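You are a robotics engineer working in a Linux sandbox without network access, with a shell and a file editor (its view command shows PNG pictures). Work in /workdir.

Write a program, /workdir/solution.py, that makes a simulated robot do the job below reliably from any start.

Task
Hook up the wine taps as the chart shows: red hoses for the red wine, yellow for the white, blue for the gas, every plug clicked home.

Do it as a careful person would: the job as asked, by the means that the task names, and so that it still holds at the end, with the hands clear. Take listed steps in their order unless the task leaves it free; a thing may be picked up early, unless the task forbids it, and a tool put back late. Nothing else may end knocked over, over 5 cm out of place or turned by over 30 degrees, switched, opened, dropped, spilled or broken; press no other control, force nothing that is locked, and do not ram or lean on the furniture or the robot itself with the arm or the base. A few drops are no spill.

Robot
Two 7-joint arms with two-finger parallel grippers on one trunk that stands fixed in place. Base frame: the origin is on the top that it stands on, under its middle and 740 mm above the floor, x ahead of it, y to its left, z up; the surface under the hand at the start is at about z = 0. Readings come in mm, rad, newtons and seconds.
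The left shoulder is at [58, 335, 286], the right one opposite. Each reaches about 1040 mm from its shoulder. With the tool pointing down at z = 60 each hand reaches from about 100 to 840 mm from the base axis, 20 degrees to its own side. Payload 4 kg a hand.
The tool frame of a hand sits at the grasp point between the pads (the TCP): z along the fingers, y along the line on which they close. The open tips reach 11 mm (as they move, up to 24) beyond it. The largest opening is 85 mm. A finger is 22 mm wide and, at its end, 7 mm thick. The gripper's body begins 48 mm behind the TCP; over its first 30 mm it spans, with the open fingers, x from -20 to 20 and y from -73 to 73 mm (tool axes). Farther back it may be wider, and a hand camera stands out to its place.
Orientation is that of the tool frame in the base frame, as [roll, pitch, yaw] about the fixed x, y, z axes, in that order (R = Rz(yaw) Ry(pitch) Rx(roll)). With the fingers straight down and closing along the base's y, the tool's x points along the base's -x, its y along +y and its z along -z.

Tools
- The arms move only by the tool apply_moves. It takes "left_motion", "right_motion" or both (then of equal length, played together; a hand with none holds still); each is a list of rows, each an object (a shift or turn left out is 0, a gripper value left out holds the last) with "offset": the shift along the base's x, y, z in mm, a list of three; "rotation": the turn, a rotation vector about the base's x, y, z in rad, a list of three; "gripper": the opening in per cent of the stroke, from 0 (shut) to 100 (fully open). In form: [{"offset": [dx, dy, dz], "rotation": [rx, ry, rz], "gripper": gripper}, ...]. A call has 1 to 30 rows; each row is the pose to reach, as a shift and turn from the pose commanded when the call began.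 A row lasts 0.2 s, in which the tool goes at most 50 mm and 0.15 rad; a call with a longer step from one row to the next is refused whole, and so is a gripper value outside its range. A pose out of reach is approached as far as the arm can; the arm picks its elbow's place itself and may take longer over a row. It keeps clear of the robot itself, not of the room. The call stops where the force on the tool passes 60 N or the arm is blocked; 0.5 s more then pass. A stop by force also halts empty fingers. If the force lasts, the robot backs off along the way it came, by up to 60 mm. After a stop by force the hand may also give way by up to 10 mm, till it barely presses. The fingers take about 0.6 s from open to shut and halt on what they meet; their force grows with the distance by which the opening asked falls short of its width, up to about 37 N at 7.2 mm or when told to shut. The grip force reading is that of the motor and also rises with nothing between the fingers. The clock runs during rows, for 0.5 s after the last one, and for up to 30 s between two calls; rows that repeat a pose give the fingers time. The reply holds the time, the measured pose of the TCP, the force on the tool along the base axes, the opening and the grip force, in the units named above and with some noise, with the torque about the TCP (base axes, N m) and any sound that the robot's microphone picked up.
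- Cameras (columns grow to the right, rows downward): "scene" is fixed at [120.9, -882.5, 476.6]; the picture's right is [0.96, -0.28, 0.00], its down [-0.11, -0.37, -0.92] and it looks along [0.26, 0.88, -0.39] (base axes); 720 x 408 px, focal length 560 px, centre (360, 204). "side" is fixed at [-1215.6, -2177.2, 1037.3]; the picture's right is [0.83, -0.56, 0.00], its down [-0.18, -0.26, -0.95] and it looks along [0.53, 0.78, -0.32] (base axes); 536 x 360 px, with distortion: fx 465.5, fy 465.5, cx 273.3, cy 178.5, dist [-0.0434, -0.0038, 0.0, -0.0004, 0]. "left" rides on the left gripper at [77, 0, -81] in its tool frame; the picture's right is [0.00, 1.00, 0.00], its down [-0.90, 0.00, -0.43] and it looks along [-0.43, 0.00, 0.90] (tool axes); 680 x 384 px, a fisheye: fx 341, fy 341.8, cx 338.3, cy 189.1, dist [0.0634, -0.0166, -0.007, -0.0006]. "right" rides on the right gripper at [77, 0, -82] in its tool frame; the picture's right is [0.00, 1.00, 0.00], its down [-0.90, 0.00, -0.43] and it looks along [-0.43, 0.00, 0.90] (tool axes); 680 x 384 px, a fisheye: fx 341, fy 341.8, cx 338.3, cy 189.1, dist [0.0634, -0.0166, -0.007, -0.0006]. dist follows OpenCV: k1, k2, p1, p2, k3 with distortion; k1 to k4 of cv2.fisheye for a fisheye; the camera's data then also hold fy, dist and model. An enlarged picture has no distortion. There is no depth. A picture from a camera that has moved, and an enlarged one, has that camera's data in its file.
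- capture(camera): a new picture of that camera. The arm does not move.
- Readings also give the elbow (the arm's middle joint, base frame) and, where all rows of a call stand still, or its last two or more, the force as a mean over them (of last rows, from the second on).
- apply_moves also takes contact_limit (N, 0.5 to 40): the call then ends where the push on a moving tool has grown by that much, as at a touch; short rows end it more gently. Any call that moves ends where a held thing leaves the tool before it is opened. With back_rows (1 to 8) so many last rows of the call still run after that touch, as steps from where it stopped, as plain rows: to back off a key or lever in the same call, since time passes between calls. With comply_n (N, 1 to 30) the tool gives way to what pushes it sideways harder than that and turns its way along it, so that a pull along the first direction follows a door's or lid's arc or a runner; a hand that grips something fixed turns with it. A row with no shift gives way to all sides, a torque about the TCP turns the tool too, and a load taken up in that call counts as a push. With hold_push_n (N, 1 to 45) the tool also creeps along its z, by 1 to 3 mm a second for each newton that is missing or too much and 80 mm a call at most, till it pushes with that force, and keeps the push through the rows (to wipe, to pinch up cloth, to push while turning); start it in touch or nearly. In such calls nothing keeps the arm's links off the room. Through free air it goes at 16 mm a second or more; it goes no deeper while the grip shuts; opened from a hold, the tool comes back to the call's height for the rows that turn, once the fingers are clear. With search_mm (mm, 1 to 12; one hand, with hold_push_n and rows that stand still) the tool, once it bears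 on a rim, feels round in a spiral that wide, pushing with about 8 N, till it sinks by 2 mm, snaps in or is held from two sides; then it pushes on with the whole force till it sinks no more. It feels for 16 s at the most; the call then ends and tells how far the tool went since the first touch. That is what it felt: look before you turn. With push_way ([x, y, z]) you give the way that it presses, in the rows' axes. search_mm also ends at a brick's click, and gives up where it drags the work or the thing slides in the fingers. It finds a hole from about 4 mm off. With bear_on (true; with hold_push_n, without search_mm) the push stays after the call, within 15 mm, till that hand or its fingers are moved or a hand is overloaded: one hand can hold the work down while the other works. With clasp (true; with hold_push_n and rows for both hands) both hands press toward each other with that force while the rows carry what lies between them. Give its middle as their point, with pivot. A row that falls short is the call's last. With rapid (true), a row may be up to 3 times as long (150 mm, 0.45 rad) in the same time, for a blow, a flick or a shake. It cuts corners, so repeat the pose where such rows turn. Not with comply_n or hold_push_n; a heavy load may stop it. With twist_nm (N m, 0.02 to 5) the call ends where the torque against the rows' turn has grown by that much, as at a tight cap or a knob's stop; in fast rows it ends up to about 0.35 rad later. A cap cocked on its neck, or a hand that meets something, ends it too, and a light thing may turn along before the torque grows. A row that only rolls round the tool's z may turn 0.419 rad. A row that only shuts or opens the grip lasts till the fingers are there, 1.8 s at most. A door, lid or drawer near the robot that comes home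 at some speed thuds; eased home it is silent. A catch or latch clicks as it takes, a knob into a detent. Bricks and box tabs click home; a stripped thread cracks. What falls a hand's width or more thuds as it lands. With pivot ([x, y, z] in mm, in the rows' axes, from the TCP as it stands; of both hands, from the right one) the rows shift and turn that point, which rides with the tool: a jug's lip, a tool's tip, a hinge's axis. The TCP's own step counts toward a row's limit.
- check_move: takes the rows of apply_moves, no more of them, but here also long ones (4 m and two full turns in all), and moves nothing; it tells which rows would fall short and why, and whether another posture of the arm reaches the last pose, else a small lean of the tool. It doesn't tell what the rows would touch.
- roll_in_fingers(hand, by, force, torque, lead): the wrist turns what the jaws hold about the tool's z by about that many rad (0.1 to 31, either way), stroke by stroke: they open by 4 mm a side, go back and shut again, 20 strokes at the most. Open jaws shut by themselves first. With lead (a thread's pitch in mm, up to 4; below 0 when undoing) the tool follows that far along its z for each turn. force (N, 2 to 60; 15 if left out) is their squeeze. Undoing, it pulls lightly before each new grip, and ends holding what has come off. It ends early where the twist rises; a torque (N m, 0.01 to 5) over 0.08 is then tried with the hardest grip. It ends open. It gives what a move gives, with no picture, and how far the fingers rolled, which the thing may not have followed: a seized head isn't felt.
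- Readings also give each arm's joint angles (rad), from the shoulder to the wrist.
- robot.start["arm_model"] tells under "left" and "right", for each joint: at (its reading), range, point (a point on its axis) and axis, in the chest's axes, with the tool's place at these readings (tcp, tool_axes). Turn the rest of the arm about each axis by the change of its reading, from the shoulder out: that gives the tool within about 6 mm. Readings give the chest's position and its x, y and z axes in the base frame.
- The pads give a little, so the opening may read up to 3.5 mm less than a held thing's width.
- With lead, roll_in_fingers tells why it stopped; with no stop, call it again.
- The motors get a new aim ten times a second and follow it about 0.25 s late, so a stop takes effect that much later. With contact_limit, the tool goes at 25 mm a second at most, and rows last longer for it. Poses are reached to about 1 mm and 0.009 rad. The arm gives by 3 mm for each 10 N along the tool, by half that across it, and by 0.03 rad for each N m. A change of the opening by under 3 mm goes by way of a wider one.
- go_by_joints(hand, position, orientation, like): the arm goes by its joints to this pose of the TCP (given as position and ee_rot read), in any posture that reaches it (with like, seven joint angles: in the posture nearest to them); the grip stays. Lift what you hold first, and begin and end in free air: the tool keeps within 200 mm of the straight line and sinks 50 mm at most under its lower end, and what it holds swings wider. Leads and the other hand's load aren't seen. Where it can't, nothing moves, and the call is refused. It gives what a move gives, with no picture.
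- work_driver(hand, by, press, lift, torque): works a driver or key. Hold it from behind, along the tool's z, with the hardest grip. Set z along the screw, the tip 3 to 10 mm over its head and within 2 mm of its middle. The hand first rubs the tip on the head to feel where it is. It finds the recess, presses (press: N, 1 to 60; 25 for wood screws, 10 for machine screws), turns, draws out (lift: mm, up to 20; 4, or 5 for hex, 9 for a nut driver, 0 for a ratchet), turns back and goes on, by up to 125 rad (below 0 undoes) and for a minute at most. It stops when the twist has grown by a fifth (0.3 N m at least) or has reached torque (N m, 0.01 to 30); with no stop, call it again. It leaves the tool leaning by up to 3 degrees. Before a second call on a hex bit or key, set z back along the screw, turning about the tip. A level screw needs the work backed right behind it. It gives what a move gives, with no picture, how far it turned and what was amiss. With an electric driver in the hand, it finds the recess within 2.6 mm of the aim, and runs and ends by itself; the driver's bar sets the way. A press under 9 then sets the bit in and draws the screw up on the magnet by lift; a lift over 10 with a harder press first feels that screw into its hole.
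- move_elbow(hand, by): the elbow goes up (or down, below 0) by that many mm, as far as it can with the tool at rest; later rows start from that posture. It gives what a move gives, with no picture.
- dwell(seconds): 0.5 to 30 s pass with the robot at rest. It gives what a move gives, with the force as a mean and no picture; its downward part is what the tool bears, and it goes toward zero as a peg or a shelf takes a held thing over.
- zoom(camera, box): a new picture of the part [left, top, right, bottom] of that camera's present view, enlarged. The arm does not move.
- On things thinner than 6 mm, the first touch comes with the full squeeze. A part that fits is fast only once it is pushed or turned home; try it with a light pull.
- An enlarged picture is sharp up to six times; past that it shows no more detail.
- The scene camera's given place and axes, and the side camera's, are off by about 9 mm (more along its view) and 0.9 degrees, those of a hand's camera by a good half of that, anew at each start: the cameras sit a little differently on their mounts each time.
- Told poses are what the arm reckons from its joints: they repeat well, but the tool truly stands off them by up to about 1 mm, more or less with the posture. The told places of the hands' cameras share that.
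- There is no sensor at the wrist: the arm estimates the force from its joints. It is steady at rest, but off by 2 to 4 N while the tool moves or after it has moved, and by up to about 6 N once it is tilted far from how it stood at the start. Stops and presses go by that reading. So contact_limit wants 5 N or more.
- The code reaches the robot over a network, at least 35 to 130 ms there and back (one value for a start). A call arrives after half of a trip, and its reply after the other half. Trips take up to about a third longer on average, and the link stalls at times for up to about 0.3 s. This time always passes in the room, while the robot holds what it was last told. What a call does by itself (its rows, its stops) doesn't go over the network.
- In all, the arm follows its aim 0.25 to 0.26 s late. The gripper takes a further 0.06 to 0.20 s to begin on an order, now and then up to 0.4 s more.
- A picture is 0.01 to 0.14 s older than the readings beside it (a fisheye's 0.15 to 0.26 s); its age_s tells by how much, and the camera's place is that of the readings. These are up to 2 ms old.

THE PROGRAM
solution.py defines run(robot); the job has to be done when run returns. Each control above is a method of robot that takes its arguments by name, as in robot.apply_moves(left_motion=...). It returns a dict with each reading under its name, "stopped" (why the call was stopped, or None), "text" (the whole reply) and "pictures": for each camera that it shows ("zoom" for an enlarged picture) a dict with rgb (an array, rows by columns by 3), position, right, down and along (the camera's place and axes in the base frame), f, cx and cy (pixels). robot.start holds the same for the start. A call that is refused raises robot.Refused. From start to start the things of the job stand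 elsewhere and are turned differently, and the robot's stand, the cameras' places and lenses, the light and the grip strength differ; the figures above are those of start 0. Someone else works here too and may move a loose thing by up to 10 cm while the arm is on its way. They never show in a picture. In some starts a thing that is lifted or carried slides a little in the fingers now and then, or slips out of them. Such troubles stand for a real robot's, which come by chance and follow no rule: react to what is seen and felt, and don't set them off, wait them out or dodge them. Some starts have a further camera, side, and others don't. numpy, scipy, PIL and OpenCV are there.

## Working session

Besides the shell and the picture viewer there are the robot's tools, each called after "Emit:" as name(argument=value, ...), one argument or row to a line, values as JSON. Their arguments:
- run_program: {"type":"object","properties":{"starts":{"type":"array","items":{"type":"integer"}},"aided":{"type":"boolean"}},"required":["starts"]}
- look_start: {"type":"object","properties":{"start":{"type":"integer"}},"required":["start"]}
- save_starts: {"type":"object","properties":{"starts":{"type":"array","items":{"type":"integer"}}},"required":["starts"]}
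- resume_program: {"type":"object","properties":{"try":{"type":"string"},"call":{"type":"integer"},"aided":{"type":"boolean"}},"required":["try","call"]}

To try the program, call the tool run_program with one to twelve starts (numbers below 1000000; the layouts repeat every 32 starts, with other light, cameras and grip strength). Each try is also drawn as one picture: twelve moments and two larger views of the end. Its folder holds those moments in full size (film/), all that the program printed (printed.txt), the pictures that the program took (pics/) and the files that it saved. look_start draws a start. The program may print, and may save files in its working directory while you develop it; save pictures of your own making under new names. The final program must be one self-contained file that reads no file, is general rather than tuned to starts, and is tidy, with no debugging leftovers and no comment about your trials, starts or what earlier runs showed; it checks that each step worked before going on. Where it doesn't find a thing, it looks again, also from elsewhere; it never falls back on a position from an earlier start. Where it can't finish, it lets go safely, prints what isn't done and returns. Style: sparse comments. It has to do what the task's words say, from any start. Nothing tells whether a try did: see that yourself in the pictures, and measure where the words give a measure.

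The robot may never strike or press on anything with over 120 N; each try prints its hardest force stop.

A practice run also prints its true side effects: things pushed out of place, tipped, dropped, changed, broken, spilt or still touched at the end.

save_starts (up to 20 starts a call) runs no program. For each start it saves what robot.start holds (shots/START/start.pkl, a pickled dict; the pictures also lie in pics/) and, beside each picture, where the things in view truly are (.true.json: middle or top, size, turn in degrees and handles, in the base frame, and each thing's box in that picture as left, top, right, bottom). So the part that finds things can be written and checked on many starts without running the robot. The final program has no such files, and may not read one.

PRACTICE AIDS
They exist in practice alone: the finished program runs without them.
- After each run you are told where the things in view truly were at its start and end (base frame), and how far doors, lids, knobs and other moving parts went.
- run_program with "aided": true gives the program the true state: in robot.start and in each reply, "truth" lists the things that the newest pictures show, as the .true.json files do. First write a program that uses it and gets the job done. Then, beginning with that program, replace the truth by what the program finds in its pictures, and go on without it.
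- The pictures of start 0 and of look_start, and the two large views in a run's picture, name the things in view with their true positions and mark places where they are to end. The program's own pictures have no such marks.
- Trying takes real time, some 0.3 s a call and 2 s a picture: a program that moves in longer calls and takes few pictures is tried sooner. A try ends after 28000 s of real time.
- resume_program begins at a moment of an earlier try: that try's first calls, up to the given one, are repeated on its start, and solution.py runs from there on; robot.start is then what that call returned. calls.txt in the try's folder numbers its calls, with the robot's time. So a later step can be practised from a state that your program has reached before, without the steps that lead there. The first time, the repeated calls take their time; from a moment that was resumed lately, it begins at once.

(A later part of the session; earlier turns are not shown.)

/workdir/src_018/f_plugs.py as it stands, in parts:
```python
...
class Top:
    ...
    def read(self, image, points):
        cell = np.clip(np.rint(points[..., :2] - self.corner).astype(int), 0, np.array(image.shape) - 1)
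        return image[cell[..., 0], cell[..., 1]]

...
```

```bash
cd /workdir; cat src/g_plan.py
```

```text
# ---------------------------------------------------------------- planning

def frame(plug, roll=0.0):
    return turn(2, plug.yaw) @ turn(1, -plug.pitch) @ turn(0, roll)


def tip_depth(tilt):
    return FINGER_HALF * abs(np.sin(np.radians(tilt))) + FINGER_REACH * np.cos(np.radians(tilt))


def grasp_pose(plug, tilt):
    """Pads on the plug's body, short of its front end and just clear of the table."""
    ahead = FINGER_HALF * np.cos(np.radians(tilt)) + FINGER_REACH * np.sin(np.radians(tilt))
    offset = [BODY_HALF - 3 - ahead, 0, tip_depth(tilt) + 1.5 - BODY_R]
    return plug.centre + frame(plug) @ offset, frame(plug) @ turn(1, 180 - tilt)


def pinch_pose(point, yaw, tilt):
    back = FINGER_REACH * np.sin(np.radians(tilt)) * heading(yaw)
    return np.append(point[:2], tip_depth(tilt) + 0.7) - back, tool(yaw, tilt)


def park_pose(hand):
    p, R = pose(380, 330 * SIDE[hand], 650, 0, 45)
    return p, R @ turn(2, -50 * SIDE[hand])


class Hold:
    """How a plug sits in the hand."""

    def __init__(self, where, plug):
        self.offset = where[1].T @ (plug.centre - where[0])
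        self.axes = where[1].T @ frame(plug)

    def pose(self, plug, roll=0.0):
        R = frame(plug, roll) @ self.axes.T
        return plug.centre - R @ self.offset, R


@dataclass
class Way:
    hand: str
    tilt: float
    roll: float
    swivel: float
    path: list
    cost: float


class Bench:
    """The sockets, what stands behind them and what lies before them."""

    def __init__(self, sockets):
        self.sockets = sockets
        self.face = np.median([s.centre[0] for s in sockets])
        self.loose = []
        self.clutter = {}

    def survey(self, tops):
        """Find the loose plugs, which of them share a hose, and all that lies or hangs in the way."""
        eyes = np.array([top.view.p[1] for top in tops])
        self.loose = []
        for colour in COLOURS:
            clouds = [relief(top, [other for other in tops if other is not top], colour) for top in tops]
            points = np.concatenate([c[abs(c[:, 1:2] - eyes).argmin(1) == k] for k, c in enumerate(clouds)])
            self.clutter[colour] = points[points[:, 0] < self.face - 15]
            seen = [sight for top, cloud in zip(tops, clouds) for sight in self.sight_plugs(top, cloud, colour)]
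            sockets = [s for s in self.sockets if s.colour == colour and not (s.filled and s.partner.filled)]
            ends = [s.plug() for s in sockets if s.filled]
            for _, plug in sorted(seen, key=lambda sight: -sight[0]):
                if len(ends) < len(sockets) and all(np.linalg.norm(plug.centre - end.centre) > 15 for end in ends):
                    ends.append(plug)
            pair_up(tops, ends, len(sockets))
            self.loose += [end for end in ends if not end.socket]

    def sight_plugs(self, top, cloud, colour):
        seated = [top.flat(s.plug().centre) for s in self.sockets if s.filled and s.colour == colour]
        for score, plug in top.plugs(colour):
            cell = plug.centre[:2]
            z = np.median(cloud[np.argsort(distances(top.flat(cloud), cell[None]))[:30], 2])
            if z > 22:
                plug.centre = top.raised(cell, z - 2)
            if not (plug.centre[0] > self.face - (22 if z > 22 else 5)
                    or self.solid(np.linspace(plug.centre, top.view.p, 80), -4).any()
                    or any(np.linalg.norm(place - cell) < 13 for place in seated)):
                yield score - abs(cell[1] - top.view.p[1]) / 1000, plug

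    def solid(self, points, margin=0.0):
        x, y, z = np.asarray(points).T
        inside = (x > self.face + 45 - margin) & (z < 430)
        for socket in self.sockets:
            half, height = (52, 222) if socket.on_box else (34, 92)
            inside |= ((x > socket.centre[0] - margin) & (abs(y - socket.centre[1]) < half + 2 * margin)
                       & (z < height + 2 * margin))
        return inside

    def is_clear(self, poses):
        points = np.concatenate([p + hand_outline(BODY_OPENING) @ R.T for p, R in poses])
        low = points[points[:, 2] < SOCKET_Z + BODY_R + 3]
        for socket in self.sockets:
            if socket.filled and (abs(low[:, :2] - socket.centre[:2]) < [55, 14]).all(1).any():
                return False
        columns = np.hypot(points[:, 0] - SHOULDER[0], abs(points[:, 1]) - SHOULDER[1]) < 82
        return not (self.solid(points, 2.0) | columns & (points[:, 2] < SHOULDER[2] + 90)).any()

    def perch(self, hand, where):
        x, y, _ = where[0]
        y = SIDE[hand] * max(SIDE[hand] * y, -170)
        return np.array([np.clip(x, 220, self.face - 110), y, 300.0]), where[1]

    def approach(self, hand, grasp):
        perch, low = self.perch(hand, grasp), shifted(grasp, 55 * UP)
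        toward = perch[0] - low[0]
        return [perch, shifted(low, 90 * toward / np.linalg.norm(toward)), low, grasp]

    def lift(self, grasp, aside):
        out = shifted(grasp, aside)
        back = min(0.0, self.face - 75 - out[0][0])
        return [shifted(grasp, 9 * UP), shifted(out, 10 * UP), shifted(out, [back / 5, 0, 25]),
                shifted(out, [back, 0, 62])]

    def lookout(self, hold, socket, roll):
        """Where the carry ends; at a box, where neither plug nor hose hides the socket."""
        aside = 25 * np.sign(socket.centre[1] - socket.partner.centre[1])
        return shifted(hold.pose(socket.plug(30), roll), [0, aside, 75] if socket.on_box else 25 * UP)

    def easiest(self, path_for, options, active, count=1):
        """The least strained ways among options of (cost, tilt, roll); path_for gives their poses."""
        options = [(cost + abs(swivel) / 60 + 0.25 * (hand != active), hand, tilt, roll, swivel)
                   for cost, tilt, roll in options for hand in SIDE for swivel in (0, 20, -20)]
        ways, paths = [], {}
        for cost, hand, tilt, roll, swivel in sorted(options):
            if len(ways) == count and cost > ways[-1].cost:
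                break
            if (hand, tilt, roll) not in paths:
                path = path_for(hand, tilt, roll)
                reached = all(within_reach(hand, where) for where in path)
                paths[hand, tilt, roll] = path if reached and self.is_clear(route(path[1:], 40, 20)) else None
            if paths[hand, tilt, roll]:
                cost += strain(hand, paths[hand, tilt, roll], swivel)
                if cost < np.inf:
                    ways.append(Way(hand, tilt, roll, swivel, paths[hand, tilt, roll], cost))
                    ways = sorted(ways, key=lambda way: way.cost)[:count]
        return ways

    def ways_to_connect(self, plug, socket, aside, active, count=1):
        def path_for(hand, tilt, roll):
            grasp = grasp_pose(plug, tilt)
            hold = Hold(grasp, plug)
            return [*self.approach(hand, grasp), *self.lift(grasp, aside), self.lookout(hold, socket, roll),
                    hold.pose(socket.plug(30), roll), hold.pose(socket.plug(), roll)]

        best_tilt = 27 if socket.on_box else 17
        options = [(abs(tilt - best_tilt) / 40 + abs(roll) / 40, tilt, roll)
                   for tilt in range(0, 36, 5) for roll in (0, 15, -15, 30, -30)]
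        return self.easiest(path_for, options, active, count)

    def obstacles(self, plug, whole_hose=False):
        """The points of all that lies round a plug, less itself and the start or the whole of its hose."""
        own = self.clutter[plug.colour]
        hose = hose_line(plug) if whole_hose else plug.at(-TAIL - np.arange(0.0, 20, 5))
        itself = (distances(own, plug.at(np.arange(-9.0, 10, 3))) < 13) | (distances(own, hose[:40]) < 8)
        metal = patch([-23, -21, -19, -17, -15, 15, 17, 19, 21, 23, 25], (-2, 0, 2)).T
        points = np.concatenate([own[~itself | (own[:, 2] > plug.centre[2] + 15)],
                                 *(self.clutter[colour] for colour in COLOURS if colour != plug.colour),
                                 *(other.at(*metal) for other in self.loose if other is not plug)])
        return points[distances(points, plug.centre[None]) < 260]

    def side_step(self, plug, points):
        """From how far aside the fingers must come to push away hoses that hang over a plug; None if they can't."""
        if crowding(points, plug.centre, plug.yaw, BODY_OPENING) <= FREE:
            return np.zeros(3)
        low = points[points[:, 2] < plug.centre[2] + 17]
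        if crowding(low, plug.centre, plug.yaw, BODY_OPENING) > FREE or plug.centre[0] > self.face - 52:
            return None
        for step in sorted(patch((-24, -12, 0), np.arange(-56, 57, 4)), key=np.linalg.norm):
            aside = turn(2, plug.yaw) @ np.append(step, 0)
            if crowding(points, plug.centre + aside + 18 * UP, plug.yaw, BODY_OPENING + 10) <= FREE / 2:
                return aside
        return None

    def choices(self):
        """The plugs that may go in now, each with its socket."""
        for colour in COLOURS:
            plugs = [p for p in self.loose if p.colour == colour]
            empty = [s for s in self.sockets if s.colour == colour and not s.filled]
            if any(s.partner.filled for s in empty):
                yield from ((p, p.mate.socket.partner) for p in plugs if p.mate and p.mate.socket)
                continue
            lefts = [s for s in empty if s.centre[1] > s.partner.centre[1]]
            for plug in plugs if lefts else []:
                middle = (plug.centre[1] + (plug.mate or plug).centre[1]) / 2
                left = lefts[0 if middle >= np.mean([p.centre[1] for p in plugs]) else -1]
                nearer = abs(plug.centre[1] - left.centre[1]) < abs(plug.centre[1] - left.partner.centre[1])
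                yield plug, left if (is_left_end(plug) if plug.mate else nearer) else left.partner

    def hindrances(self, choices):
        """For each choice, the trouble that it and the best order of the other hoses will bring."""
        harm = functools.cache(self.harm)

        def outlook(plug, socket, others, filled):
            later = [(p, s) for p, s in others if s not in (socket, socket.partner)]
            cost = 60 * landing_risk(plug, socket, filled) + sum(harm(plug, socket, *other) for other in later)
            filled = filled + [socket, socket.partner]
            return cost + min((outlook(*other, later, filled) for other in later), default=0)

        fresh = [(plug, socket) for plug, socket in choices if not socket.partner.filled]
        costs = {plug: outlook(plug, socket, fresh, [s for s in self.sockets if s.filled]) for plug, socket in fresh}
        return [costs[plug] - min(costs.values()) if plug in costs else -300 for plug, _ in choices]

    def harm(self, plug, socket, other, its_socket):
        """A hose that goes in may cover another's plug, pen it in, or tangle with it if that lies on top."""
        ys = np.interp(np.cos(np.linspace(0, np.pi, 80)), (-1, 1), (socket.centre[1], socket.partner.centre[1]))
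        gap = distances(other.centre[None], np.column_stack([self.arch(socket, ys), ys]))[0]
        cost = 45 * np.exp(-(gap / 34) ** 2) + 40 * self.penned(other.centre, its_socket, socket)
        if plug.covered is not None and other.colour != plug.colour and touches(other, plug.covered, 8):
            cost += 120 + abs(plug.centre + plug.mate.centre - socket.centre - socket.partner.centre)[1] / 3
        return cost

    def arch(self, socket, y):
        """How far toward the robot the hose between a socket and its partner hangs."""
        share = (y - socket.centre[1]) / (socket.partner.centre[1] - socket.centre[1])
        return self.face - 15 - 152 * np.maximum(4 * share * (1 - share), 0) ** 0.35

    def penned(self, place, socket, fence):
        """Whether a place lies inside the hose from the socket fence, and the socket to go to outside."""
        inside, goal = (self.arch(fence, where[1]) < min(where[0], self.face - 16) for where in (place, socket.centre))
        return inside and not goal

    def shifts(self, plug, socket, active, least):
        """Ways to take the plug by its body or its hose and lay it at least so far off, where it is easy to pick up."""
        others, line = self.obstacles(plug, whole_hose=True), hose_line(plug)
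        own = self.clutter[plug.colour]
        spots = [(crowding(self.obstacles(plug), plug.centre, plug.yaw, BODY_OPENING), 0, plug.centre, plug.yaw)]
        for k in range(1, min(len(line) - 1, 42)):
            dx, dy = line[k - 1] - line[k + 1]
            spot, yaw = np.append(line[k], BODY_R), np.degrees(np.arctan2(dy, dx))
            if (own[distances(own, spot[None]) < 7, 2] < 14).sum() > 5:
                crowded = sum(crowding(others, spot, yaw, HOSE_OPENING + more) for more in (0, 8))
                spots.append((crowded, TAIL + 5 * k, spot, yaw))
        spots = sorted((spot for spot in spots if spot[0] <= (160 if spot[1] else 60)),
                       key=lambda spot: spot[0] + spot[1] / 4)
        options = [(abs(tilt) / 40, tilt, 0) for tilt in range(-20, 31, 10)]
        offered = []
        for final, (_, arc, spot, yaw) in itertools.product((True, False), spots):
            def path_for(hand, tilt, roll, goal=plug):
                grasp = pinch_pose(spot, yaw, tilt) if arc else grasp_pose(plug, tilt)
                laid = Hold(grasp, plug).pose(goal)
                if arc:
                    laid[0][2] = grasp[0][2]
                return [*self.approach(hand, grasp), shifted(grasp, 9 * UP), shifted(laid, 9 * UP),
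                        shifted(laid, 2 * UP)]

            if all(abs(arc - other) > 15 for other in offered) and self.easiest(path_for, options, active):
                goals = (goal for goal in self.resting_places(plug, socket, others, arc, spot, yaw, least)
                         if not final or self.ways_to_connect(goal, socket, np.zeros(3), active))
                plans = (self.easiest(functools.partial(path_for, goal=goal), options, active, 3) for goal in goals)
                ways = next(filter(None, itertools.islice(plans, 4)), None)
                if ways:
                    offered.append(arc)
                    yield spot if arc else None, ways

    def resting_places(self, plug, socket, others, arc, spot, yaw, least):
        """The best places that the plug can be drawn to when held at a spot arc mm along its hose."""
        raised, low = others[others[:, 2] > 11], others[others[:, 2] < 18]
        fences = [s for s in self.sockets if s.filled and s.partner.filled]
        places = []
        for step, swing, effort in draws(plug, arc, spot):
            x, y, _ = spot + step + turn(2, swing) @ (plug.centre - spot)
            goal = Plug(plug.colour, np.array([x, y, BODY_R]), plug.yaw + swing)
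            if (190 < x < self.face - 50 and self.sockets[-1].centre[1] - 30 < y < self.sockets[0].centre[1] + 30
                    and np.linalg.norm(goal.centre - plug.centre) > least):
                cost = (sum(crowding(others, goal.at(ahead), goal.yaw, BODY_OPENING + 14) for ahead in (0, 15)) / 6
                        + effort + np.linalg.norm(goal.centre - socket.centre) / 8 + max(0, abs(goal.yaw) - 60) / 2
                        + 40 * sum(self.penned(goal.centre, socket, fence) for fence in fences)
                        + (rebound(plug, goal) if plug.mate else 0))
                places.append([cost, step, swing, goal])
        places = sorted(places, key=lambda place: place[0])[:80]
        for place in places:
            _, step, swing, goal = place
            way = [(spot + t * step, t * swing) for t in np.linspace(0.1, 1, 10)]
            place[0] += max(crowding(raised, at, yaw + turned, 10) for at, turned in way) / 3
            place[0] += np.mean([crowding(low, at + turn(2, turned) @ (plug.centre - spot), plug.yaw + turned, 6)
                                 for at, turned in way]) / 4
        return [place[3] for place in sorted(places, key=lambda place: place[0])[:25]]


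def draws(plug, arc, spot):
    """Steps and turns that a plug follows when held at a spot: pulls, and swings about its hose's bend."""
    swing = -np.clip(plug.yaw, *np.array([-1, 1]) * max(0.0, 120 - 2 * arc))
    slack = HOSE_LENGTH[plug.colour] - max(0, arc - TAIL) - 60
    for step in patch(np.arange(-132, 133, 12), np.arange(-132, 133, 12), [0]):
        moved = spot + step + turn(2, swing) @ (plug.centre - spot) - plug.centre
        pushed = arc and moved @ plug.axis > min(0, 35 - arc) / 2
        taut = plug.mate and plug.mate.socket and np.linalg.norm(spot + step - plug.mate.at(-TAIL)) > slack
        if not (pushed or taut):
            yield step, swing, np.linalg.norm(step) / 2
    if plug.hose is not None:
        bend = np.append(plug.hose[min(max(38, int(arc / 5) + 8), len(plug.hose) - 1)], BODY_R)
        for swing, pull in itertools.product(range(-96, 97, 8), (0, 15, 30, 45)):
            step = bend + turn(2, swing) @ (spot - bend - pull * plug.axis) - spot
            yield step, swing, np.linalg.norm(step) / 2 + pull / 4 + abs(swing) / 6


def rebound(plug, goal):
    """How far a plug will spring back from a goal that bends its hose into a narrow U."""
    outward = 1 if is_left_end(plug) else -1
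    before, after = (outward * (end.centre[1] - plug.mate.centre[1]) for end in (plug, goal))
    return max(0, min(before, 180 if plug.mate.socket else 80) - after)


def landing_risk(plug, socket, filled):
    """With one end in, a hose springs open; its other end may then come to lie under a hose that is in."""
    start, span = socket.centre[1], socket.partner.centre[1] - socket.centre[1]
    y = start + 72 * np.sign(span) + 0.58 * (plug.mate.centre[1] - start if plug.mate else span)
    return sum(np.exp(-((y - 0.9 * s.centre[1] - 0.1 * s.partner.centre[1]) / 48) ** 2) for s in filled)


def distances(points, line):
    return np.linalg.norm(points[:, None, :2] - line[:, :2], axis=2).min(1)


def hose_line(plug):
    return plug.at(-TAIL - np.arange(0.0, 25, 5))[:, :2] if plug.hose is None else plug.hose


def touches(plug, points, within):
    """Whether the plug, its hose or its mate comes so near to any of the points."""
    bodies = [end.at(np.arange(-TAIL, NOSE, 5))[:, :2] for end in (plug, plug.mate or plug)]
    return (distances(points, np.concatenate([hose_line(plug), *bodies])) < within).any()


def crowding(points, centre, yaw, opening):
    """How much of other things there is where the fingers come down, which widen toward the hand."""
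    along, across = ((points[:, :2] - centre[:2]) @ turn(2, yaw)[:2, :2]).T
    z = points[:, 2] - centre[2] + BODY_R
    half = opening / 2 + np.interp(z, [4, 12, 20, 36, 44], [7, 9, 14, 16, 28])
    under = (-13 - 0.35 * z < along) & (along < 12) & (abs(across) < half)
    on_nose = (12 <= along) & (along < NOSE) & (abs(across) < 5) & (opening >= BODY_OPENING)
    return 4 * ((under | on_nose) & (z > -4)).sum()
```

```bash
cd /workdir; cat src/h_job.py
```

```text
# ---------------------------------------------------------------- the job

class Job:
    def __init__(self, robot):
        self.arms = Arms(robot)
        self.bench = Bench([Socket('', np.array([370.0, 0, SOCKET_Z]))])
        self.sockets = []
        self.active = None
        self.parked, self.calibrated = set(), set()
        self.attempts, self.shifted, self.unseen, self.way_out = [], [], [], []
        self.in_doubt = False

    def prepare(self):
        for hand in SIDE:
            if hand not in self.parked:
                p, R = self.arms.pose(hand)
                self.arms.try_move(hand, (np.array([290, p[1], 430.0]), R))
        for hand in SIDE:
            if hand not in self.parked:
                self.arms.swing_to(hand, park_pose(hand))
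                self.parked.add(hand)
        for hand in ('right', 'left'):
            if hand not in self.calibrated:
                self.use(hand)
                self.calibrate()
            if not self.sockets[0].partner:
                self.consult_chart()

    def rise(self):
        """Lift the empty hand out from among the hoses; a taut one clings to a finger until it is given slack."""
        arms, hand = self.arms, self.active
        way_out, self.way_out = self.way_out, []
        if way_out:
            arms.try_move(hand, *way_out, step=10, contact_limit=12)
        for attempt in range(7):
            start = arms.aim[hand]
            above = shifted(start, [-6, 0, max(30, 90 - start[0][2])])
            if start[0][2] > 250 or not arms.try_move(hand, above, self.bench.perch(hand, above), step=25,
                                                      contact_limit=8):
                return
            pull = np.array(arms.readings[hand + '_contact_force']) * [1, 1, 0]
            dbg('CAUGHT', arms.look(hand) and pull)
            arms.try_move(hand, above, start, step=25, contact_limit=12)
            slack = shifted(start, 25 * pull / max(np.linalg.norm(pull), 1.0))
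            if self.bench.is_clear([slack]):
                arms.try_move(hand, slack, step=10, contact_limit=8)
            arms.grip(hand, (40, 10, 60)[attempt % 3])
        arms.move(hand, above, self.bench.perch(hand, above), step=25, contact_limit=25)

    def park(self):
        if self.active:
            self.rise()
            self.arms.swing_to(self.active, park_pose(self.active))
            self.active = None

    def use(self, hand):
        if hand != self.active:
            self.park()
            self.active = hand
        self.rise()

    def go(self, where):
        """Take the empty hand to a pose high above the table."""
        self.use(self.active or 'right')
        if all(np.allclose(a, b) for a, b in zip(self.arms.aim[self.active], where)):
            return
        if self.arms.width(self.active) < STROKE - 3:
            self.arms.grip(self.active, STROKE)
        if strain(self.active, [self.arms.aim[self.active], where]) < 1 and self.arms.is_upright(self.active):
            if not self.arms.try_move(self.active, where, step=50):
                return
        self.arms.swing_to(self.active, where)

    def calibrate(self):
        """Sight the sockets from many sides, which gives their places and the camera's true mount."""
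        arms, hand, side = self.arms, self.active, SIDE[self.active]
        sightings = []
        stations = [(200, 300, 10), (0, 300, 10), (-200, 300, 10), (330, 300, 5), (-180, 260, 20), (100, 260, 20)]
        for k, (y, z, tilt) in enumerate(stations):
            self.go(pose(255, y * side, z, 0, tilt))
            sightings += sight_rings(arms.look(hand))
            sockets = adjust(sightings)[1] if sightings else []
            if len(sockets) >= (5 if self.sockets else sum(SOCKETS.values())) and k > 0:
                break
        if not sockets:
            raise Setback('no socket was found')
        x = np.median([s.centre[0] for s in sockets])
        self.go(pose(x - 110, -20 * side, 280, 0, 10))
        for back, y, z, yaw, tilt in ((105, -20, 175, 0, 25), (100, -10, 140, -25, 20), (100, -50, 140, 25, 20),
                                      (70, -20, 140, 0, 0), (115, -40, 125, 0, 40)):
            arms.move(hand, pose(x - back, y * side, z, yaw * side, tilt))
            sightings += sight_rings(arms.look(hand))
        mount, sockets, error = adjust(sightings)
        dbg('calibrated', hand, mount, round(error, 2), ' '.join(f'{k.colour[0]}{k.centre[:2]}' for k in sockets))
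        if error > 0.6:
            raise Setback('the sightings of the sockets do not agree')
        arms.mount[hand] = mount
        if not self.sockets:
            if any(sum(s.colour == colour for s in sockets) != count for colour, count in SOCKETS.items()):
                raise Setback('not all sockets were found')
            self.sockets, self.bench = sockets, Bench(sockets)
            for socket in sockets[:2]:
                socket.on_box = True
        self.calibrated.add(hand)

    def consult_chart(self):
        middle = np.median([s.centre for s in self.sockets], axis=0)
        for aside, z in ((20, 380), (70, 400), (-20, 350), (110, 380), (0, 430)):
            self.go(pose(self.bench.face - 110, middle[1] + aside, z, 0, 35))
            view = self.arms.look(self.active, middle + [220, 20, 135], 460)
            pairs = read_chart(view, [s.colour for s in self.sockets])
            if pairs:
                for i, j in pairs:
                    self.sockets[i].partner, self.sockets[j].partner = self.sockets[j], self.sockets[i]
                return
        raise Setback('the chart could not be read')

    def stations(self, aside=0):
        """Three places across the table, each with a heading that spares the wrist; the nearest comes first."""
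        side, here = SIDE[self.active], self.arms.aim[self.active][0][1]
        ys = np.array([250, 25, -200]) + aside
        stations = [(side * y, side * max(0, y - 200) / 4) for y in ys]
        return stations if side * here > ys[1] else stations[::-1]

    def overview(self, afresh):
        """Look over the table; afresh counts the tries that came to nothing and varies the places."""
        tops = []
        for back, (y, yaw) in zip((110, 170, 110), self.stations((0, 25, -25, 50)[afresh % 4])):
            self.go(pose(self.bench.face - back, y, 285 + 20 * (afresh % 3), yaw, -13))
            view = self.arms.look(self.active)
            tops.append(Top(view, (240, view.p[1]), np.array([230, 480])))
        for socket in self.sockets:
            if socket.on_box and not socket.filled:
                self.refind(socket, min(tops, key=lambda top: abs(top.view.p[1] - socket.centre[1])).view)
        self.bench.survey(tops)

    def inspect(self):
        """Look at every socket: which are empty, where the boxes stand, and which plugs stick out."""
        self.arms.heard.clear()
        self.unseen, proud = list(self.sockets), []
        for back, aside in ((130, 0), (100, 40)):
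            stations = self.stations(aside)
            for y, yaw in stations:
                for socket in list(self.unseen):
                    if y != min((other for other, _ in stations), key=lambda other: abs(other - socket.centre[1])):
                        continue
                    self.go(pose(self.bench.face - back, y, 270, yaw, 5))
                    view = self.arms.look(self.active, socket.plug().centre, 80)
                    out = sticks_out(view, socket)
                    dbg('inspect', self.sockets.index(socket), socket.filled, out)
                    if out is None and not self.refind(socket, self.arms.look(self.active) if socket.on_box else view):
                        continue
                    self.unseen.remove(socket)
                    socket.filled = out is not None and out < 3 + 2 * socket.on_box
                    if out is not None and not socket.filled:
                        proud.append(socket.plug(out))
        self.in_doubt = False
        return proud

    def refind(self, socket, view):
        """Whether the socket shows empty; a box may have been moved, and is then placed anew."""
        reach = 130 if socket.on_box else 8
        steps = np.arange(-reach, reach, 1.5)
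        for spot in spot_rings(view, socket.centre[0] + steps, socket.centre[1] + steps):
            ring, share = fit_ring(view, spot)
            nearest = min((s for s in self.sockets if s.colour == ring.colour),
                          key=lambda s: np.linalg.norm(s.centre - ring.centre) + 1e3 * (s is not socket and s.on_box))
            if ring.colour == socket.colour and share > 0.6 and (
                    nearest is socket or np.linalg.norm(nearest.centre - ring.centre) > 25):
                if socket.on_box and np.linalg.norm(ring.centre - socket.centre) > 8:
                    dbg('MOVED', socket.centre, ring.centre)
                    socket.centre = ring.centre
                return True
        return False

    def tried(self, plug):
        return sum(colour == plug.colour and np.linalg.norm(centre - plug.centre) < 20
                   for colour, centre in self.attempts)

    def options(self):
        """What could be done next, with its cost: a plug to connect, coming from so far aside, or one to shift."""
        bench = self.bench
        choices = list(bench.choices())
        asides = {plug: bench.side_step(plug, bench.obstacles(plug)) for plug, _ in choices}
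        stuck = [plug for plug, aside in asides.items() if aside is None and self.shifted.count(plug.colour) > 1]
        for (plug, socket), hindrance in zip(choices, bench.hindrances(choices)):
            aside, tried, shifts = asides[plug], self.tried(plug), self.shifted.count(plug.colour)
            if any(other.colour != plug.colour and touches(plug, other.centre[None], 28) for other in stuck):
                hindrance = min(hindrance, -150)
            cost = hindrance + 60 * tried - 15 * socket.on_box + np.linalg.norm(plug.centre - socket.centre) / 20
            if aside is None:
                trouble = 400 + crowding(bench.obstacles(plug), plug.centre, plug.yaw, BODY_OPENING) / 4
            else:
                trouble = 1.5 * np.linalg.norm(aside) + 130 * (tried % 3 == 2)
            trouble += 400 * (plug.doubtful and socket.partner.filled)
            dbg('choice', plug.colour[0], plug.centre.round(), self.sockets.index(socket), round(cost), round(trouble), aside, plug.covered is not None and len(plug.covered), plug.doubtful)
            yield cost + trouble, plug, socket, np.zeros(3) if aside is None else aside
            yield cost + 120 + 70 * np.clip(shifts - 1, 0, 5), plug, socket, None

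    def next_step(self):
        """Connect the handiest plug, or else free one that cannot be picked up where it lies."""
        for _, plug, socket, aside in sorted(self.options(), key=lambda option: option[0]):
            if aside is not None:
                ways = self.bench.ways_to_connect(plug, socket, aside, self.active, 4)
                if ways:
                    self.shifted.clear()
                    return self.connect(plug, socket, aside, ways)
            else:
                shifts = self.bench.shifts(plug, socket, self.active, 25 + 15 * (self.shifted.count(plug.colour) % 6))
                shifts = list(itertools.islice(shifts, 1 + self.tried(plug) % 4))
                if shifts:
                    self.shifted.append(plug.colour)
                    return self.shift(plug, *shifts[-1])
        self.in_doubt = True
        raise Setback('no plug that could go in next was found')

    def line_up(self, plug, ways):
        self.attempts.append((plug.colour, plug.centre))
        for way in ways:
            self.use(way.hand)
            self.arms.swing_to(way.hand, way.path[0], way.swivel)
            dbg('way', way.hand, way.tilt, way.roll, way.swivel, round(way.cost, 2))
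            if self.arms.can_follow(way.hand, way.path[1:]):
                return way
        raise Setback('no arm reaches')

    def look_closely(self, plug, way):
        views = []
        for where in way.path[1:3]:
            self.arms.move(way.hand, where, opening=BODY_OPENING)
            views.append(self.arms.look(way.hand, plug.centre, 100))
        found, share = fit_plug(views, plug)
        dbg('fit', plug.centre, round(plug.yaw), '->', found and (found.centre, round(found.yaw, 1), round(found.pitch, 1)), round(share, 2))
        if share < 0.35 or np.linalg.norm((found.centre - plug.centre)[:2]) > 25:
            raise Setback('the plug is not where it was')
        return found

    def take(self, hand, grasp, opening, aside=np.zeros(3)):
        arms = self.arms
        if aside.any():
            arms.move(hand, shifted(grasp, aside + 55 * UP), shifted(grasp, aside + 18 * UP), step=15)
            self.way_out = [shifted(grasp, 20 * UP), shifted(grasp, aside + 20 * UP)]
            stopped = arms.try_move(hand, shifted(grasp, 18 * UP), step=4, contact_limit=9)
            dbg('aside', arms.look(hand) and arms.readings[hand + '_contact_force'], stopped)
            if stopped:
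                raise Setback('what hangs over the plug does not give way')
        arms.settle(hand, shifted(grasp, 18 * UP))
        arms.try_move(hand, grasp, step=5, contact_limit=9)
        dbg('down', round(arms.pose(hand)[0][2] - grasp[0][2], 1))
        if arms.pose(hand)[0][2] - grasp[0][2] > 4:
            raise Setback('the fingers came down on something')
        least, most = (15, 18.6) if opening == BODY_OPENING else (3, 11.5)
        if not least < arms.grip(hand, 0) < most:
            dbg('width', arms.width(hand))
            arms.grip(hand, opening)
            raise Setback('the fingers did not close on the right thing')

    def carry(self, hand, *poses):
        stopped = self.arms.try_move(hand, *poses, step=25, contact_limit=10)
        if self.arms.width(hand) < 14:
            raise Setback('the plug slipped out of the fingers')
        if stopped:
            raise Setback(stopped)

    def shift(self, plug, spot, ways):
        dbg('SHIFT', plug.colour, plug.centre, spot, ways[0].path[-1][0] - ways[0].path[3][0])
        way = self.line_up(plug, ways)
        arms, hand, grasp = self.arms, way.hand, way.path[3]
        opening = BODY_OPENING if spot is None else HOSE_OPENING
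        if spot is None:
            grasp = grasp_pose(self.look_closely(plug, way), way.tilt)
        else:
            arms.move(hand, *way.path[1:3], opening=opening)
            grasp = shifted(grasp, hose_offset(arms.look(hand, spot, 100), plug.colour, spot, grasp[1][:, 1]))
        self.take(hand, grasp, opening)
        try:
            arms.try_move(hand, *way.path[4:], step=10, contact_limit=7)
        finally:
            arms.grip(hand, opening + 6)
            self.way_out = [shifted(arms.aim[hand], 20 * UP), shifted(grasp, 22 * UP)]

    def connect(self, plug, socket, aside, ways):
        dbg('CONNECT', plug.colour, plug.centre, self.sockets.index(socket), aside)
        way = self.line_up(plug, ways)
        arms, hand = self.arms, way.hand
        plug = self.look_closely(plug, way)
        grasp = grasp_pose(plug, way.tilt)
        self.take(hand, grasp, BODY_OPENING, aside)
        hold, lift = Hold(arms.pose(hand), plug), self.bench.lift(grasp, aside)
        hold.offset[1] = 0.0
        try:
            dbg(arms.look(hand, plug.centre, 60) and 'held')
            self.carry(hand, *lift)
            self.insert(hand, hold, socket, way.roll)
            self.way_out = []
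        except Setback:
            if arms.width(hand) > 3:
                below = [where for where in lift[::-1] if where[0][2] < arms.aim[hand][0][2] + 30]
                arms.try_move(hand, *below, shifted(grasp, 4 * UP), step=25, contact_limit=10)
            raise
        finally:
            arms.grip(hand, BODY_OPENING + 6)

    def insert(self, hand, hold, socket, roll):
        arms = self.arms
        self.carry(hand, self.bench.lookout(hold, socket, roll))
        if socket.on_box:
            ring, share = fit_ring(arms.look(hand, socket.centre, 70), socket, free_yaw=True)
            dbg('ring', ring.centre - socket.centre, round(ring.yaw, 1), round(share, 2))
            if share < 0.45:
                self.in_doubt = True
                raise Setback('the box is not where it was')
            socket.centre, socket.yaw = ring.centre, ring.yaw
        before = hold.pose(socket.plug(30), roll)
        self.carry(hand, before)
        # The push makes the wrist give and the plug's nose dip, so the nose starts a little high.
        for pitch, raised in ((2.5, -0.5), (7.5, -1), (-2.5, -1), (2.5, 4), (2.5, -5)):
            arms.settle(hand, shifted(hold.pose(socket.plug(17, pitch), roll), raised * UP))
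            dbg(arms.look(hand, socket.plug(17).centre, 60) and 'aimed')
            if self.push_home(hand, hold, socket):
                return
            arms.move(hand, shifted(arms.aim[hand], -18 * socket.axis), before, step=8)
            if arms.width(hand) < 15:
                break
        self.in_doubt = True
        raise Setback('the plug did not click home')

    def push_home(self, hand, hold, socket):
        arms = self.arms
        reply = arms.play(hand, [{}] * 5, hold_push_n=20, search_mm=6, push_way=socket.axis.tolist())
        arms.aim[hand] = p, R = arms.pose(hand)
        dbg('pushed', p + R @ hold.offset - socket.plug().centre, 'snap' in reply['text'])
        socket.filled = any(line.startswith('heard') and 'snap' in line for line in reply['text'].splitlines())
        if socket.filled and socket.on_box:
            socket.centre = np.append((p + R @ hold.offset + (SEATED - 1) * socket.axis)[:2], SOCKET_Z)
        return socket.filled

    def press_in(self, plug):
        """Push home a plug that sticks out of its socket."""
        dbg('PRESS', plug.colour, plug.centre)
        self.in_doubt = True
        options = [(abs(tilt - 25) / 40, tilt, 0) for tilt in range(0, 36, 5)]
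        way = self.line_up(plug, self.bench.easiest(
            lambda hand, tilt, _: self.bench.approach(hand, grasp_pose(plug, tilt)), options, self.active, 4))
        self.arms.move(way.hand, *way.path[1:3], opening=BODY_OPENING)
        self.take(way.hand, way.path[3], BODY_OPENING)
        try:
            self.push_home(way.hand, Hold(way.path[3], plug), plug.socket)
        finally:
            self.arms.grip(way.hand, BODY_OPENING + 6)

    def advance(self, afresh):
        """Do the next thing that is open; returns whether all plugs were seen to be home."""
        self.prepare()
        if self.in_doubt or all(s.filled for s in self.sockets) or any('pop' in sound for sound in self.arms.heard):
            proud = [plug for plug in self.inspect() if self.tried(plug) < 3]
            if proud:
                self.press_in(proud[0])
            if proud or all(s.filled for s in self.sockets):
                return not proud
        self.overview(afresh)
        if not any('pop' in sound for sound in self.arms.heard):
            self.next_step()
        return False

    def work(self):
        setbacks = 0
        for _ in range(70):
            try:
                if self.advance(setbacks):
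                    return
                setbacks = 0
            except Setback as setback:
                print('Setback:', setback)
                dbg('SETBACK', setback)
                setbacks += 1
                if setbacks > 10:
                    return

    def stand_clear(self):
        for _ in range(3):
            try:
                return self.park()
            except Setback as setback:
                print('Setback:', setback)

    def report(self):
        if not self.sockets:
            return 'Not done: the sockets were not found, and no hose is connected.'
        empty = [f'{s.colour} socket {k} from the left' for k, s in enumerate(self.sockets, 1) if not s.filled]
        if empty:
            return 'Not done: no plug is home in ' + ', '.join(empty) + '.'
        if self.unseen:
            return f'Done, but {len(self.unseen)} of the plugs were only heard, not seen, to be home.'
        return 'Done: every plug clicked home as the chart shows.'


def run(robot):
    job = Job(robot)
    try:
        job.work()
    finally:
        job.stand_clear()
        print(job.report())
```

```bash
cd /workdir; cat src/harness.py mk.sh mkres.sh off.py tmp/ed.py tmp/t9.py; ls runs | tail -30
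```

```text
# ======== development harness
_run = run
def run(robot):
    import sys, json, time, traceback, pickle
    out = sys.stdout
    sys.stdout = open('log.txt', 'w', buffering=1)
    np.set_printoptions(precision=1, suppress=True, linewidth=200)
    calls = open('calls_full.txt', 'w', buffering=1)
    class Spy:
        start = robot.start; Refused = robot.Refused; n = 0; clock = 0
        def __getattr__(self, name):
            def f(**kw):
                Spy.n += 1
                try: r = getattr(robot, name)(**kw)
                except robot.Refused as e:
                    print(f'  [{Spy.n}] REFUSED {name} {e}'); raise
                h = kw.get('hand') or kw.get('camera') or ('left' if 'left_motion' in kw else 'right' if 'right_motion' in kw else None)
                Spy.clock = r.get('clock', Spy.clock)
                notes = [l for l in r['text'].split('\n') if not l.startswith(('left_', 'right_', 'chest', 'clock', 'left joints', 'right joints', 'head', 'taken', 'every row')) and 'f, cx and cy' not in l]
                s = f'[{Spy.n}] t={Spy.clock} {name} {h} ' + ' '.join(f'{k}={v}' for k, v in kw.items() if k in ('contact_limit', 'hold_push_n', 'search_mm', 'box'))
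                if h and h + '_position' in r:
                    s += f" p={r[h+'_position']} rpy={r[h+'_ee_rot']} F={r[h+'_contact_force']} w={r[h+'_grip_width']} g={r[h+'_grasp_force']} q={r[h+'_joint angles']}"
                calls.write(s + ' ' + ' | '.join(notes) + '\n')
                if notes: print(f'  [{Spy.n}] t={Spy.clock}', name, ' | '.join(n[:130] for n in notes))
                if r.get('pictures'):
                    pic = list(r['pictures'].values())[0]
                    job = JOB[0] if JOB else None
                    cv2.imwrite(f'p{Spy.n:04d}.png', pic['rgb'][:, :, ::-1])
                    pickle.dump(dict(pic={k: v for k, v in pic.items() if k != 'rgb'}, hand=h, truth=r.get('truth'), tag=sys._getframe(3).f_code.co_name,
                                     mount=job.arms.mount[h].copy(), pose=job.arms.pose(h), width=job.arms.width(h),
                                     sockets=[(s.colour, s.centre, s.yaw, s.filled) for s in job.sockets]), open(f'p{Spy.n:04d}.pkl', 'wb'))
                    Spy.truth = r.get('truth')
                return r
            return f
    JOB = []
    init = Job.__init__
    def spy_init(self, *a):
        st = globals().get('RESUME')
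        if st:
            start = dict(robot.dwell(seconds=0.5)); now = dict(start); start['pictures'] = {}
            for h, d in st['hands'].items():
                start['pictures'][h] = dict(d['pic'], rgb=np.zeros((384, 680, 3), np.uint8)); start[h + '_position'] = d['p']; start[h + '_ee_rot'] = d['rpy']
            Spy.start = start
        init(self, *a); JOB.append(self)
        if st:
            A = self.arms; A.readings.update(now); A.aim = {h: A.pose(h) for h in SIDE}; A.mount = {h: np.array(d['mount']) for h, d in st['hands'].items()}
            S = self.sockets = [Socket(c, np.array(p), y, k < 2, None, f) for k, (c, p, y, f) in enumerate(st['sockets'])]
            for i, k in [(0, 2), (1, 3), (4, 7), (5, 8), (6, 9)]: S[i].partner, S[k].partner = S[k], S[i]
            self.bench = Bench(S); self.active = st['active']; self.parked = set(SIDE); self.calibrated = set(SIDE)
    Job.__init__ = spy_init
    globals()['SPY'] = Spy
    t0 = time.time(); c0 = time.process_time()
    try:
        _run(Spy())
    except Exception:
        traceback.print_exc(file=sys.stdout); traceback.print_exc(file=out)
    print('END real', round(time.time() - t0), 'cpu', round(time.process_time() - c0), 'calls', Spy.n, 'clock', Spy.clock)
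    sys.stdout = out
    lines = open('log.txt').read().split('\n')
    print('\n'.join(l[:150] for l in lines if l.startswith(('Done', 'Not done', 'END'))))
def dbg(*a):
    print(f'  [{SPY.n}]', *a)
#!/bin/bash
cd /workdir; cat src/[a-w]_*.py $1 src/harness.py > solution.py; python3 -m py_compile solution.py && wc -l solution.py
#!/bin/bash
cd /workdir; python3 tmp/res.py $1 $2 && ./mk.sh "tmp/resume_state.py $3"
import glob, pickle, sys, os
src = ''.join(open(f).read() for f in sorted(glob.glob('/workdir/src/[a-w]_*.py')))
exec(compile(src, 'src', 'exec'), globals())
np.set_printoptions(precision=1, suppress=True, linewidth=200)
def load(path, mount=None):
    d = pickle.load(open(path[:-4] + '.pkl', 'rb'))
    pic = dict(d['pic']); pic['rgb'] = cv2.imread(path[:-4] + '.png')[:, :, ::-1].copy()
    v = View(pic, d['mount'] if mount is None else mount); v.d = d
    return v
def save(name, rgb): cv2.imwrite('/workdir/tmp/' + name, np.ascontiguousarray(np.asarray(rgb).astype(np.uint8)[:, :, ::-1]))
def sub(p, *pairs):
    p='/workdir/src/'+p; s=open(p).read()
    for a,b in pairs:
        assert s.count(a)==1,(p,a,s.count(a))
        s=s.replace(a,b)
    open(p,'w').write(s)
def between(p,a,b,new):
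    p='/workdir/src/'+p; s=open(p).read(); i=s.index(a); j=s.index(b,i) if b else len(s)
    open(p,'w').write(s[:i]+new+s[j:])
import sys
a=sys.argv[1:]; sys.argv=sys.argv[:1]
exec(open('/workdir/tmp/t8.py').read()); exec(open('/workdir/tmp/ov.py').read())
j,vs=replay(overview_files(a[0],int(a[1]))); save('m.png',draw(j,vs))
015_start24
015_start3
015_start6
015_start7
015_start8
016_start8
017_start32
017_start33
017_start37
017_start40
017_start42
017_start43
017_start46
017_start47
017_start50
017_start52
017_start53
017_start54
018_start36
018_start41
018_start57
018_start58
018_start59
018_start60
018_start61
018_start62
018_start63
018_start69
018_start75
018_start86
```

```bash
cd /workdir; grep -hE "ring " runs/01[5-8]_*/log.txt | head -100
```

```text
  [94] ring [-1.8  0.5  0. ] -0.1 1.0
  [90] ring [ 1.  -0.5  0. ] 0.1 1.0
  [397] ring [ 0.5 -0.7  0. ] 0.1 1.0
  [91] ring [0.7 0.2 0. ] 4.4 1.0
  [267] ring [ 0.6 -0.   0. ] -0.0 1.0
  [88] ring [ 0.  -0.5  0. ] 1.3 1.0
  [416] ring [-0.2 -0.5  0. ] 2.4 0.64
  [203] ring [0.2 0.3 0. ] 0.2 0.67
  [372] ring [0.9 0.2 0. ] 2.9 1.0
  [274] ring [-0.7 -0.4  0. ] 5.0 1.0
  [515] ring [-0.4  0.3  0. ] 3.2 0.9
  [379] ring [-0.4 -0.1  0. ] 0.0 1.0
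  [511] ring [-0.2 -0.4  0. ] 0.6 0.72
  [434] ring [ 0.2 -0.1  0. ] -4.0 1.0
  [539] ring [0.2 0.  0. ] 6.6 1.0
  [266] ring [ 1.1 -0.9  0. ] 0.1 1.0
  [727] ring [-0.5 -1.2  0. ] 7.3 1.0
  [237] ring [-0.1  0.7  0. ] 0.4 0.71
  [351] ring [0.  0.7 0. ] -0.1 0.83
  [92] ring [0.3 0.2 0. ] -1.8 1.0
  [234] ring [0.1 0.4 0. ] -0.0 1.0
  [88] ring [-0.3 -0.2  0. ] -0.4 1.0
  [199] ring [-0.1  0.3  0. ] 0.4 0.66
  [560] ring [-0.2 -0.7  0. ] -0.1 0.92
  [632] ring [-1.9 -0.1  0. ] 7.2 1.0
  [319] ring [0.4 0.6 0. ] -0.0 1.0
  [452] ring [-0.1  0.7  0. ] -0.0 1.0
  [650] ring [-1.3 -0.3  0. ] 0.1 0.94
  [740] ring [-2.1 -1.   0. ] 0.0 1.0
  [337] ring [0.  1.2 0. ] 1.6 1.0
  [469] ring [-0.6  1.4  0. ] -0.2 0.68
  [95] ring [ 0.7 -0.6  0. ] 0.1 1.0
  [428] ring [0.3 0.  0. ] 0.1 1.0
  [85] ring [ 0.1 -1.   0. ] 0.9 1.0
  [492] ring [ 0.5 -0.1  0. ] 1.8 0.81
  [88] ring [0.1 0.1 0. ] -3.2 1.0
  [334] ring [0.7 0.1 0. ] 1.2 1.0
  [297] ring [0.2 0.5 0. ] -2.7 1.0
  [409] ring [-0.3  0.5  0. ] 0.0 0.64
  [95] ring [-0.3  0.4  0. ] -0.0 1.0
  [460] ring [0.2 0.7 0. ] -0.1 0.67
  [92] ring [ 0.5 -0.   0. ] -1.8 1.0
  [465] ring [0.7 0.  0. ] 0.0 1.0
  [366] ring [0.7 0.6 0. ] 0.1 1.0
  [434] ring [1.3 0.5 0. ] 0.0 1.0
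  [316] ring [ 1.3 -0.2  0. ] 0.1 1.0
  [514] ring [ 1.1 -1.   0. ] 0.1 1.0
  [389] ring [ 0.6 -0.3  0. ] 0.1 1.0
  [517] ring [ 0.3 -0.4  0. ] 0.1 1.0
  [350] ring [ 0.7 -0.7  0. ] 0.1 1.0
  [453] ring [0.2 1.  0. ] 7.8 0.56
  [352] ring [ 0.1 -0.1  0. ] 2.2 1.0
  [456] ring [-1.   0.3  0. ] 0.3 0.54
  [256] ring [1.3 0.1 0. ] 0.0 1.0
  [362] ring [ 1.7 -0.2  0. ] 7.0 0.66
  [88] ring [0.3 0.9 0. ] -5.4 1.0
  [272] ring [0.5 0.9 0. ] 0.1 0.67
  [160] ring [-0.1  1.   0. ] -0.1 0.9
  [325] ring [-0.1  0.7  0. ] -0.1 1.0
  [88] ring [0.4 0.  0. ] -0.3 1.0
  [263] ring [-0.2  1.1  0. ] 4.3 0.6
  [85] ring [ 0.2 -1.   0. ] 0.1 1.0
  [178] ring [ 0.4 -0.1  0. ] 0.1 1.0
  [88] ring [-0.7  0.1  0. ] -0.2 1.0
  [427] ring [-0.4  1.   0. ] -0.2 1.0
```

```bash
cd /workdir; ls runs/018_start59 | grep -v '^p[0-9]'; ls shots | head -50; grep -E "ring |SETBACK|CONNECT|pushed" runs/018_start59/log.txt | head -50; python3 - <<'E'
import json,glob
f=sorted(glob.glob('shots/27/*.true.json')+glob.glob('shots/27/pics/*.true.json'))
print(f)
if f: print(open(f[0]).read()[:2500])
E
```

```text
calls.txt
calls_full.txt
film
film.png
log.txt
pics
printed.txt
solution.py
0
1
10
11
12
13
14
15
16
17
18
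19
2
20
21
22
23
24
25
26
27
28
29
3
30
31
4
5
6
7
8
9
  [69] CONNECT yellow [ 324.5 -190.6    8.4] 8 [0. 0. 0.]
  [93] pushed [-1.3 -1.4  0.4] True
  [105] CONNECT yellow [318.8 -72.5   8.4] 5 [0. 0. 0.]
  [126] pushed [-0.6 -1.9 -0. ] True
  [138] CONNECT blue [ 379.  -130.9    8.4] 6 [0. 0. 0.]
  [163] pushed [ 0.1 -1.7 -0.1] True
  [199] CONNECT blue [ 347.1 -328.8    8.4] 9 [0. 0. 0.]
  [223] pushed [ 0.1 -0.7 -0.3] True
  [235] CONNECT red [340.   64.7   8.4] 4 [0. 0. 0.]
  [259] pushed [ 1.1 -1.6 -0.3] True
  [294] CONNECT red [ 326.  -157.7    8.4] 7 [0. 0. 0.]
  [318] pushed [-0.3 -1.6 -0.3] True
  [330] CONNECT yellow [318.5 208.    8.4] 1 [0. 0. 0.]
  [350] ring [ 0.7 -0.7  0. ] 0.1 1.0
  [355] pushed [ 1.7 -1.6 -0.2] True
  [367] CONNECT yellow [369.  112.8   8.4] 3 [0. 0. 0.]
  [389] pushed [ 0.3 -1.9 -0.1] True
  [401] CONNECT red [336.8 266.1   8.4] 2 [0. 0. 0.]
  [423] pushed [ 0.9 -2.4 -0.1] True
  [435] CONNECT red [328.1 311.    8.4] 0 [0. 0. 0.]
  [453] ring [0.2 1.  0. ] 7.8 0.56
  [460] pushed [-2.3 -2.9  0.3] False
  [466] pushed [-4.4 -4.1 -2.9] False
  [474] pushed [-3.9 -3.5  1.6] False
  [481] pushed [-3.  -3.5 -1.5] False
  [489] pushed [-3.2 -3.9 -2.1] False
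  [492] SETBACK the plug did not click home
['shots/27/pics/000_left.true.json', 'shots/27/pics/000_right.true.json', 'shots/27/pics/000_scene.true.json', 'shots/27/pics/000_side.true.json']
{"time_s": 0.0, "things": [{"name": "red hose", "centre": [225.0, 313.0, 4.0], "corners": [[314.0, 264.0, 8.0], [313.0, 364.0, 8.0], [160.0, 342.0, 3.0], [173.0, 275.0, 3.0]], "top_z": 8.0, "box": [376, -133, 506, 29]}, {"name": "red plug", "centre": [336.0, 364.0, 9.0], "size": [17.0, 17.0, 50.0], "yaw": -90.0, "tilt": 90, "foot_top_z": [0.0, 17.0], "box": [471, 23, 496, 73]}, {"name": "red plug", "centre": [337.0, 264.0, 9.0], "size": [17.0, 17.0, 50.0], "yaw": -90.0, "tilt": 90, "foot_top_z": [0.0, 17.0], "box": [379, 18, 400, 68]}, {"name": "yellow hose", "centre": [236.0, 121.0, 4.0], "corners": [[337.0, 109.0, 8.0], [299.0, 201.0, 8.0], [170.0, 130.0, 3.0], [201.0, 63.0, 3.0]], "top_z": 8.0, "box": [164, -122, 329, 52]}, {"name": "yellow plug", "centre": [321.0, 210.0, 9.0], "size": [17.0, 17.0, 50.0], "yaw": -68.0, "tilt": 90, "foot_top_z": [0.0, 17.0], "box": [321, 2, 347, 51]}, {"name": "yellow plug", "centre": [359.0, 117.0, 9.0], "size": [17.0, 17.0, 50.0], "yaw": -68.0, "tilt": 90, "foot_top_z": [0.0, 17.0], "box": [228, 42, 260, 91]}, {"name": "red hose", "centre": [235.0, 2.0, 4.0], "corners": [[328.0, -34.0, 8.0], [318.0, 62.0, 8.0], [168.0, 23.0, 3.0], [187.0, -42.0, 3.0]], "top_z": 8.0, "box": [72, -115, 220, 59]}, {"name": "red plug", "centre": [341.0, 65.0, 9.0], "size": [17.0, 17.0, 50.0], "yaw": -83.0, "tilt": 90, "foot_top_z": [0.0, 17.0], "box": [181, 29, 208, 79]}, {"name": "red plug", "centre": [350.0, -31.0, 9.0], "size": [17.0, 17.0, 50.0], "yaw": -81.0, "tilt": 90, "foot_top_z": [0.0, 17.0], "box": [107, 46, 135, 96]}, {"name": "yellow hose", "centre": [220.0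, -147.0, 6.0], "corners": [[313.0, -109.0, 8.0], [165.0, -111.0, 4.0], [160.0, -184.0, 9.0], [303.0, -191.0, 9.0]], "top_z": 9.0, "box": [-16, -99, 113, 74]}, {"name": "yellow plug", "centre": [336.0, -111.0, 9.0], "size": [17.0, 17.0, 50.0], "yaw": -95.0, "tilt": 90, "foot_top_z": [0.0, 17.0], "box": [56, 45, 80, 92]}, {"name": "yellow plug", "centre": [326.0, -190.0, 9.0], "size": [17.0, 17.0, 50.0], "yaw": -87.0, "tilt": 89, "foot_top_z": [-1.0, 18.0], "box": [15, 48, 41, 94]}, {"name": "blue hose", "centre": [251.0, -208.0, 4.0], "corners": [[350.0, -129.0, 8.0], [216.0, -140.0, 3.0], [194.0, -254.0, 3.0], [340.0, -299.0, 8.0]], "top_z": 8.0, "box": [-33, -65, 98, 104]}, {"name": "blue plug", "centre": [373.0, -130.0, 9.0], "size": [17.0, 17.0, 50.0], "yaw": -94.0, "tilt": 90, "foot_top_z": [0.0, 17.0], "box": [52, 78, 74, 121]}, {"name": "blue plug", "centre": [363.0, 
```

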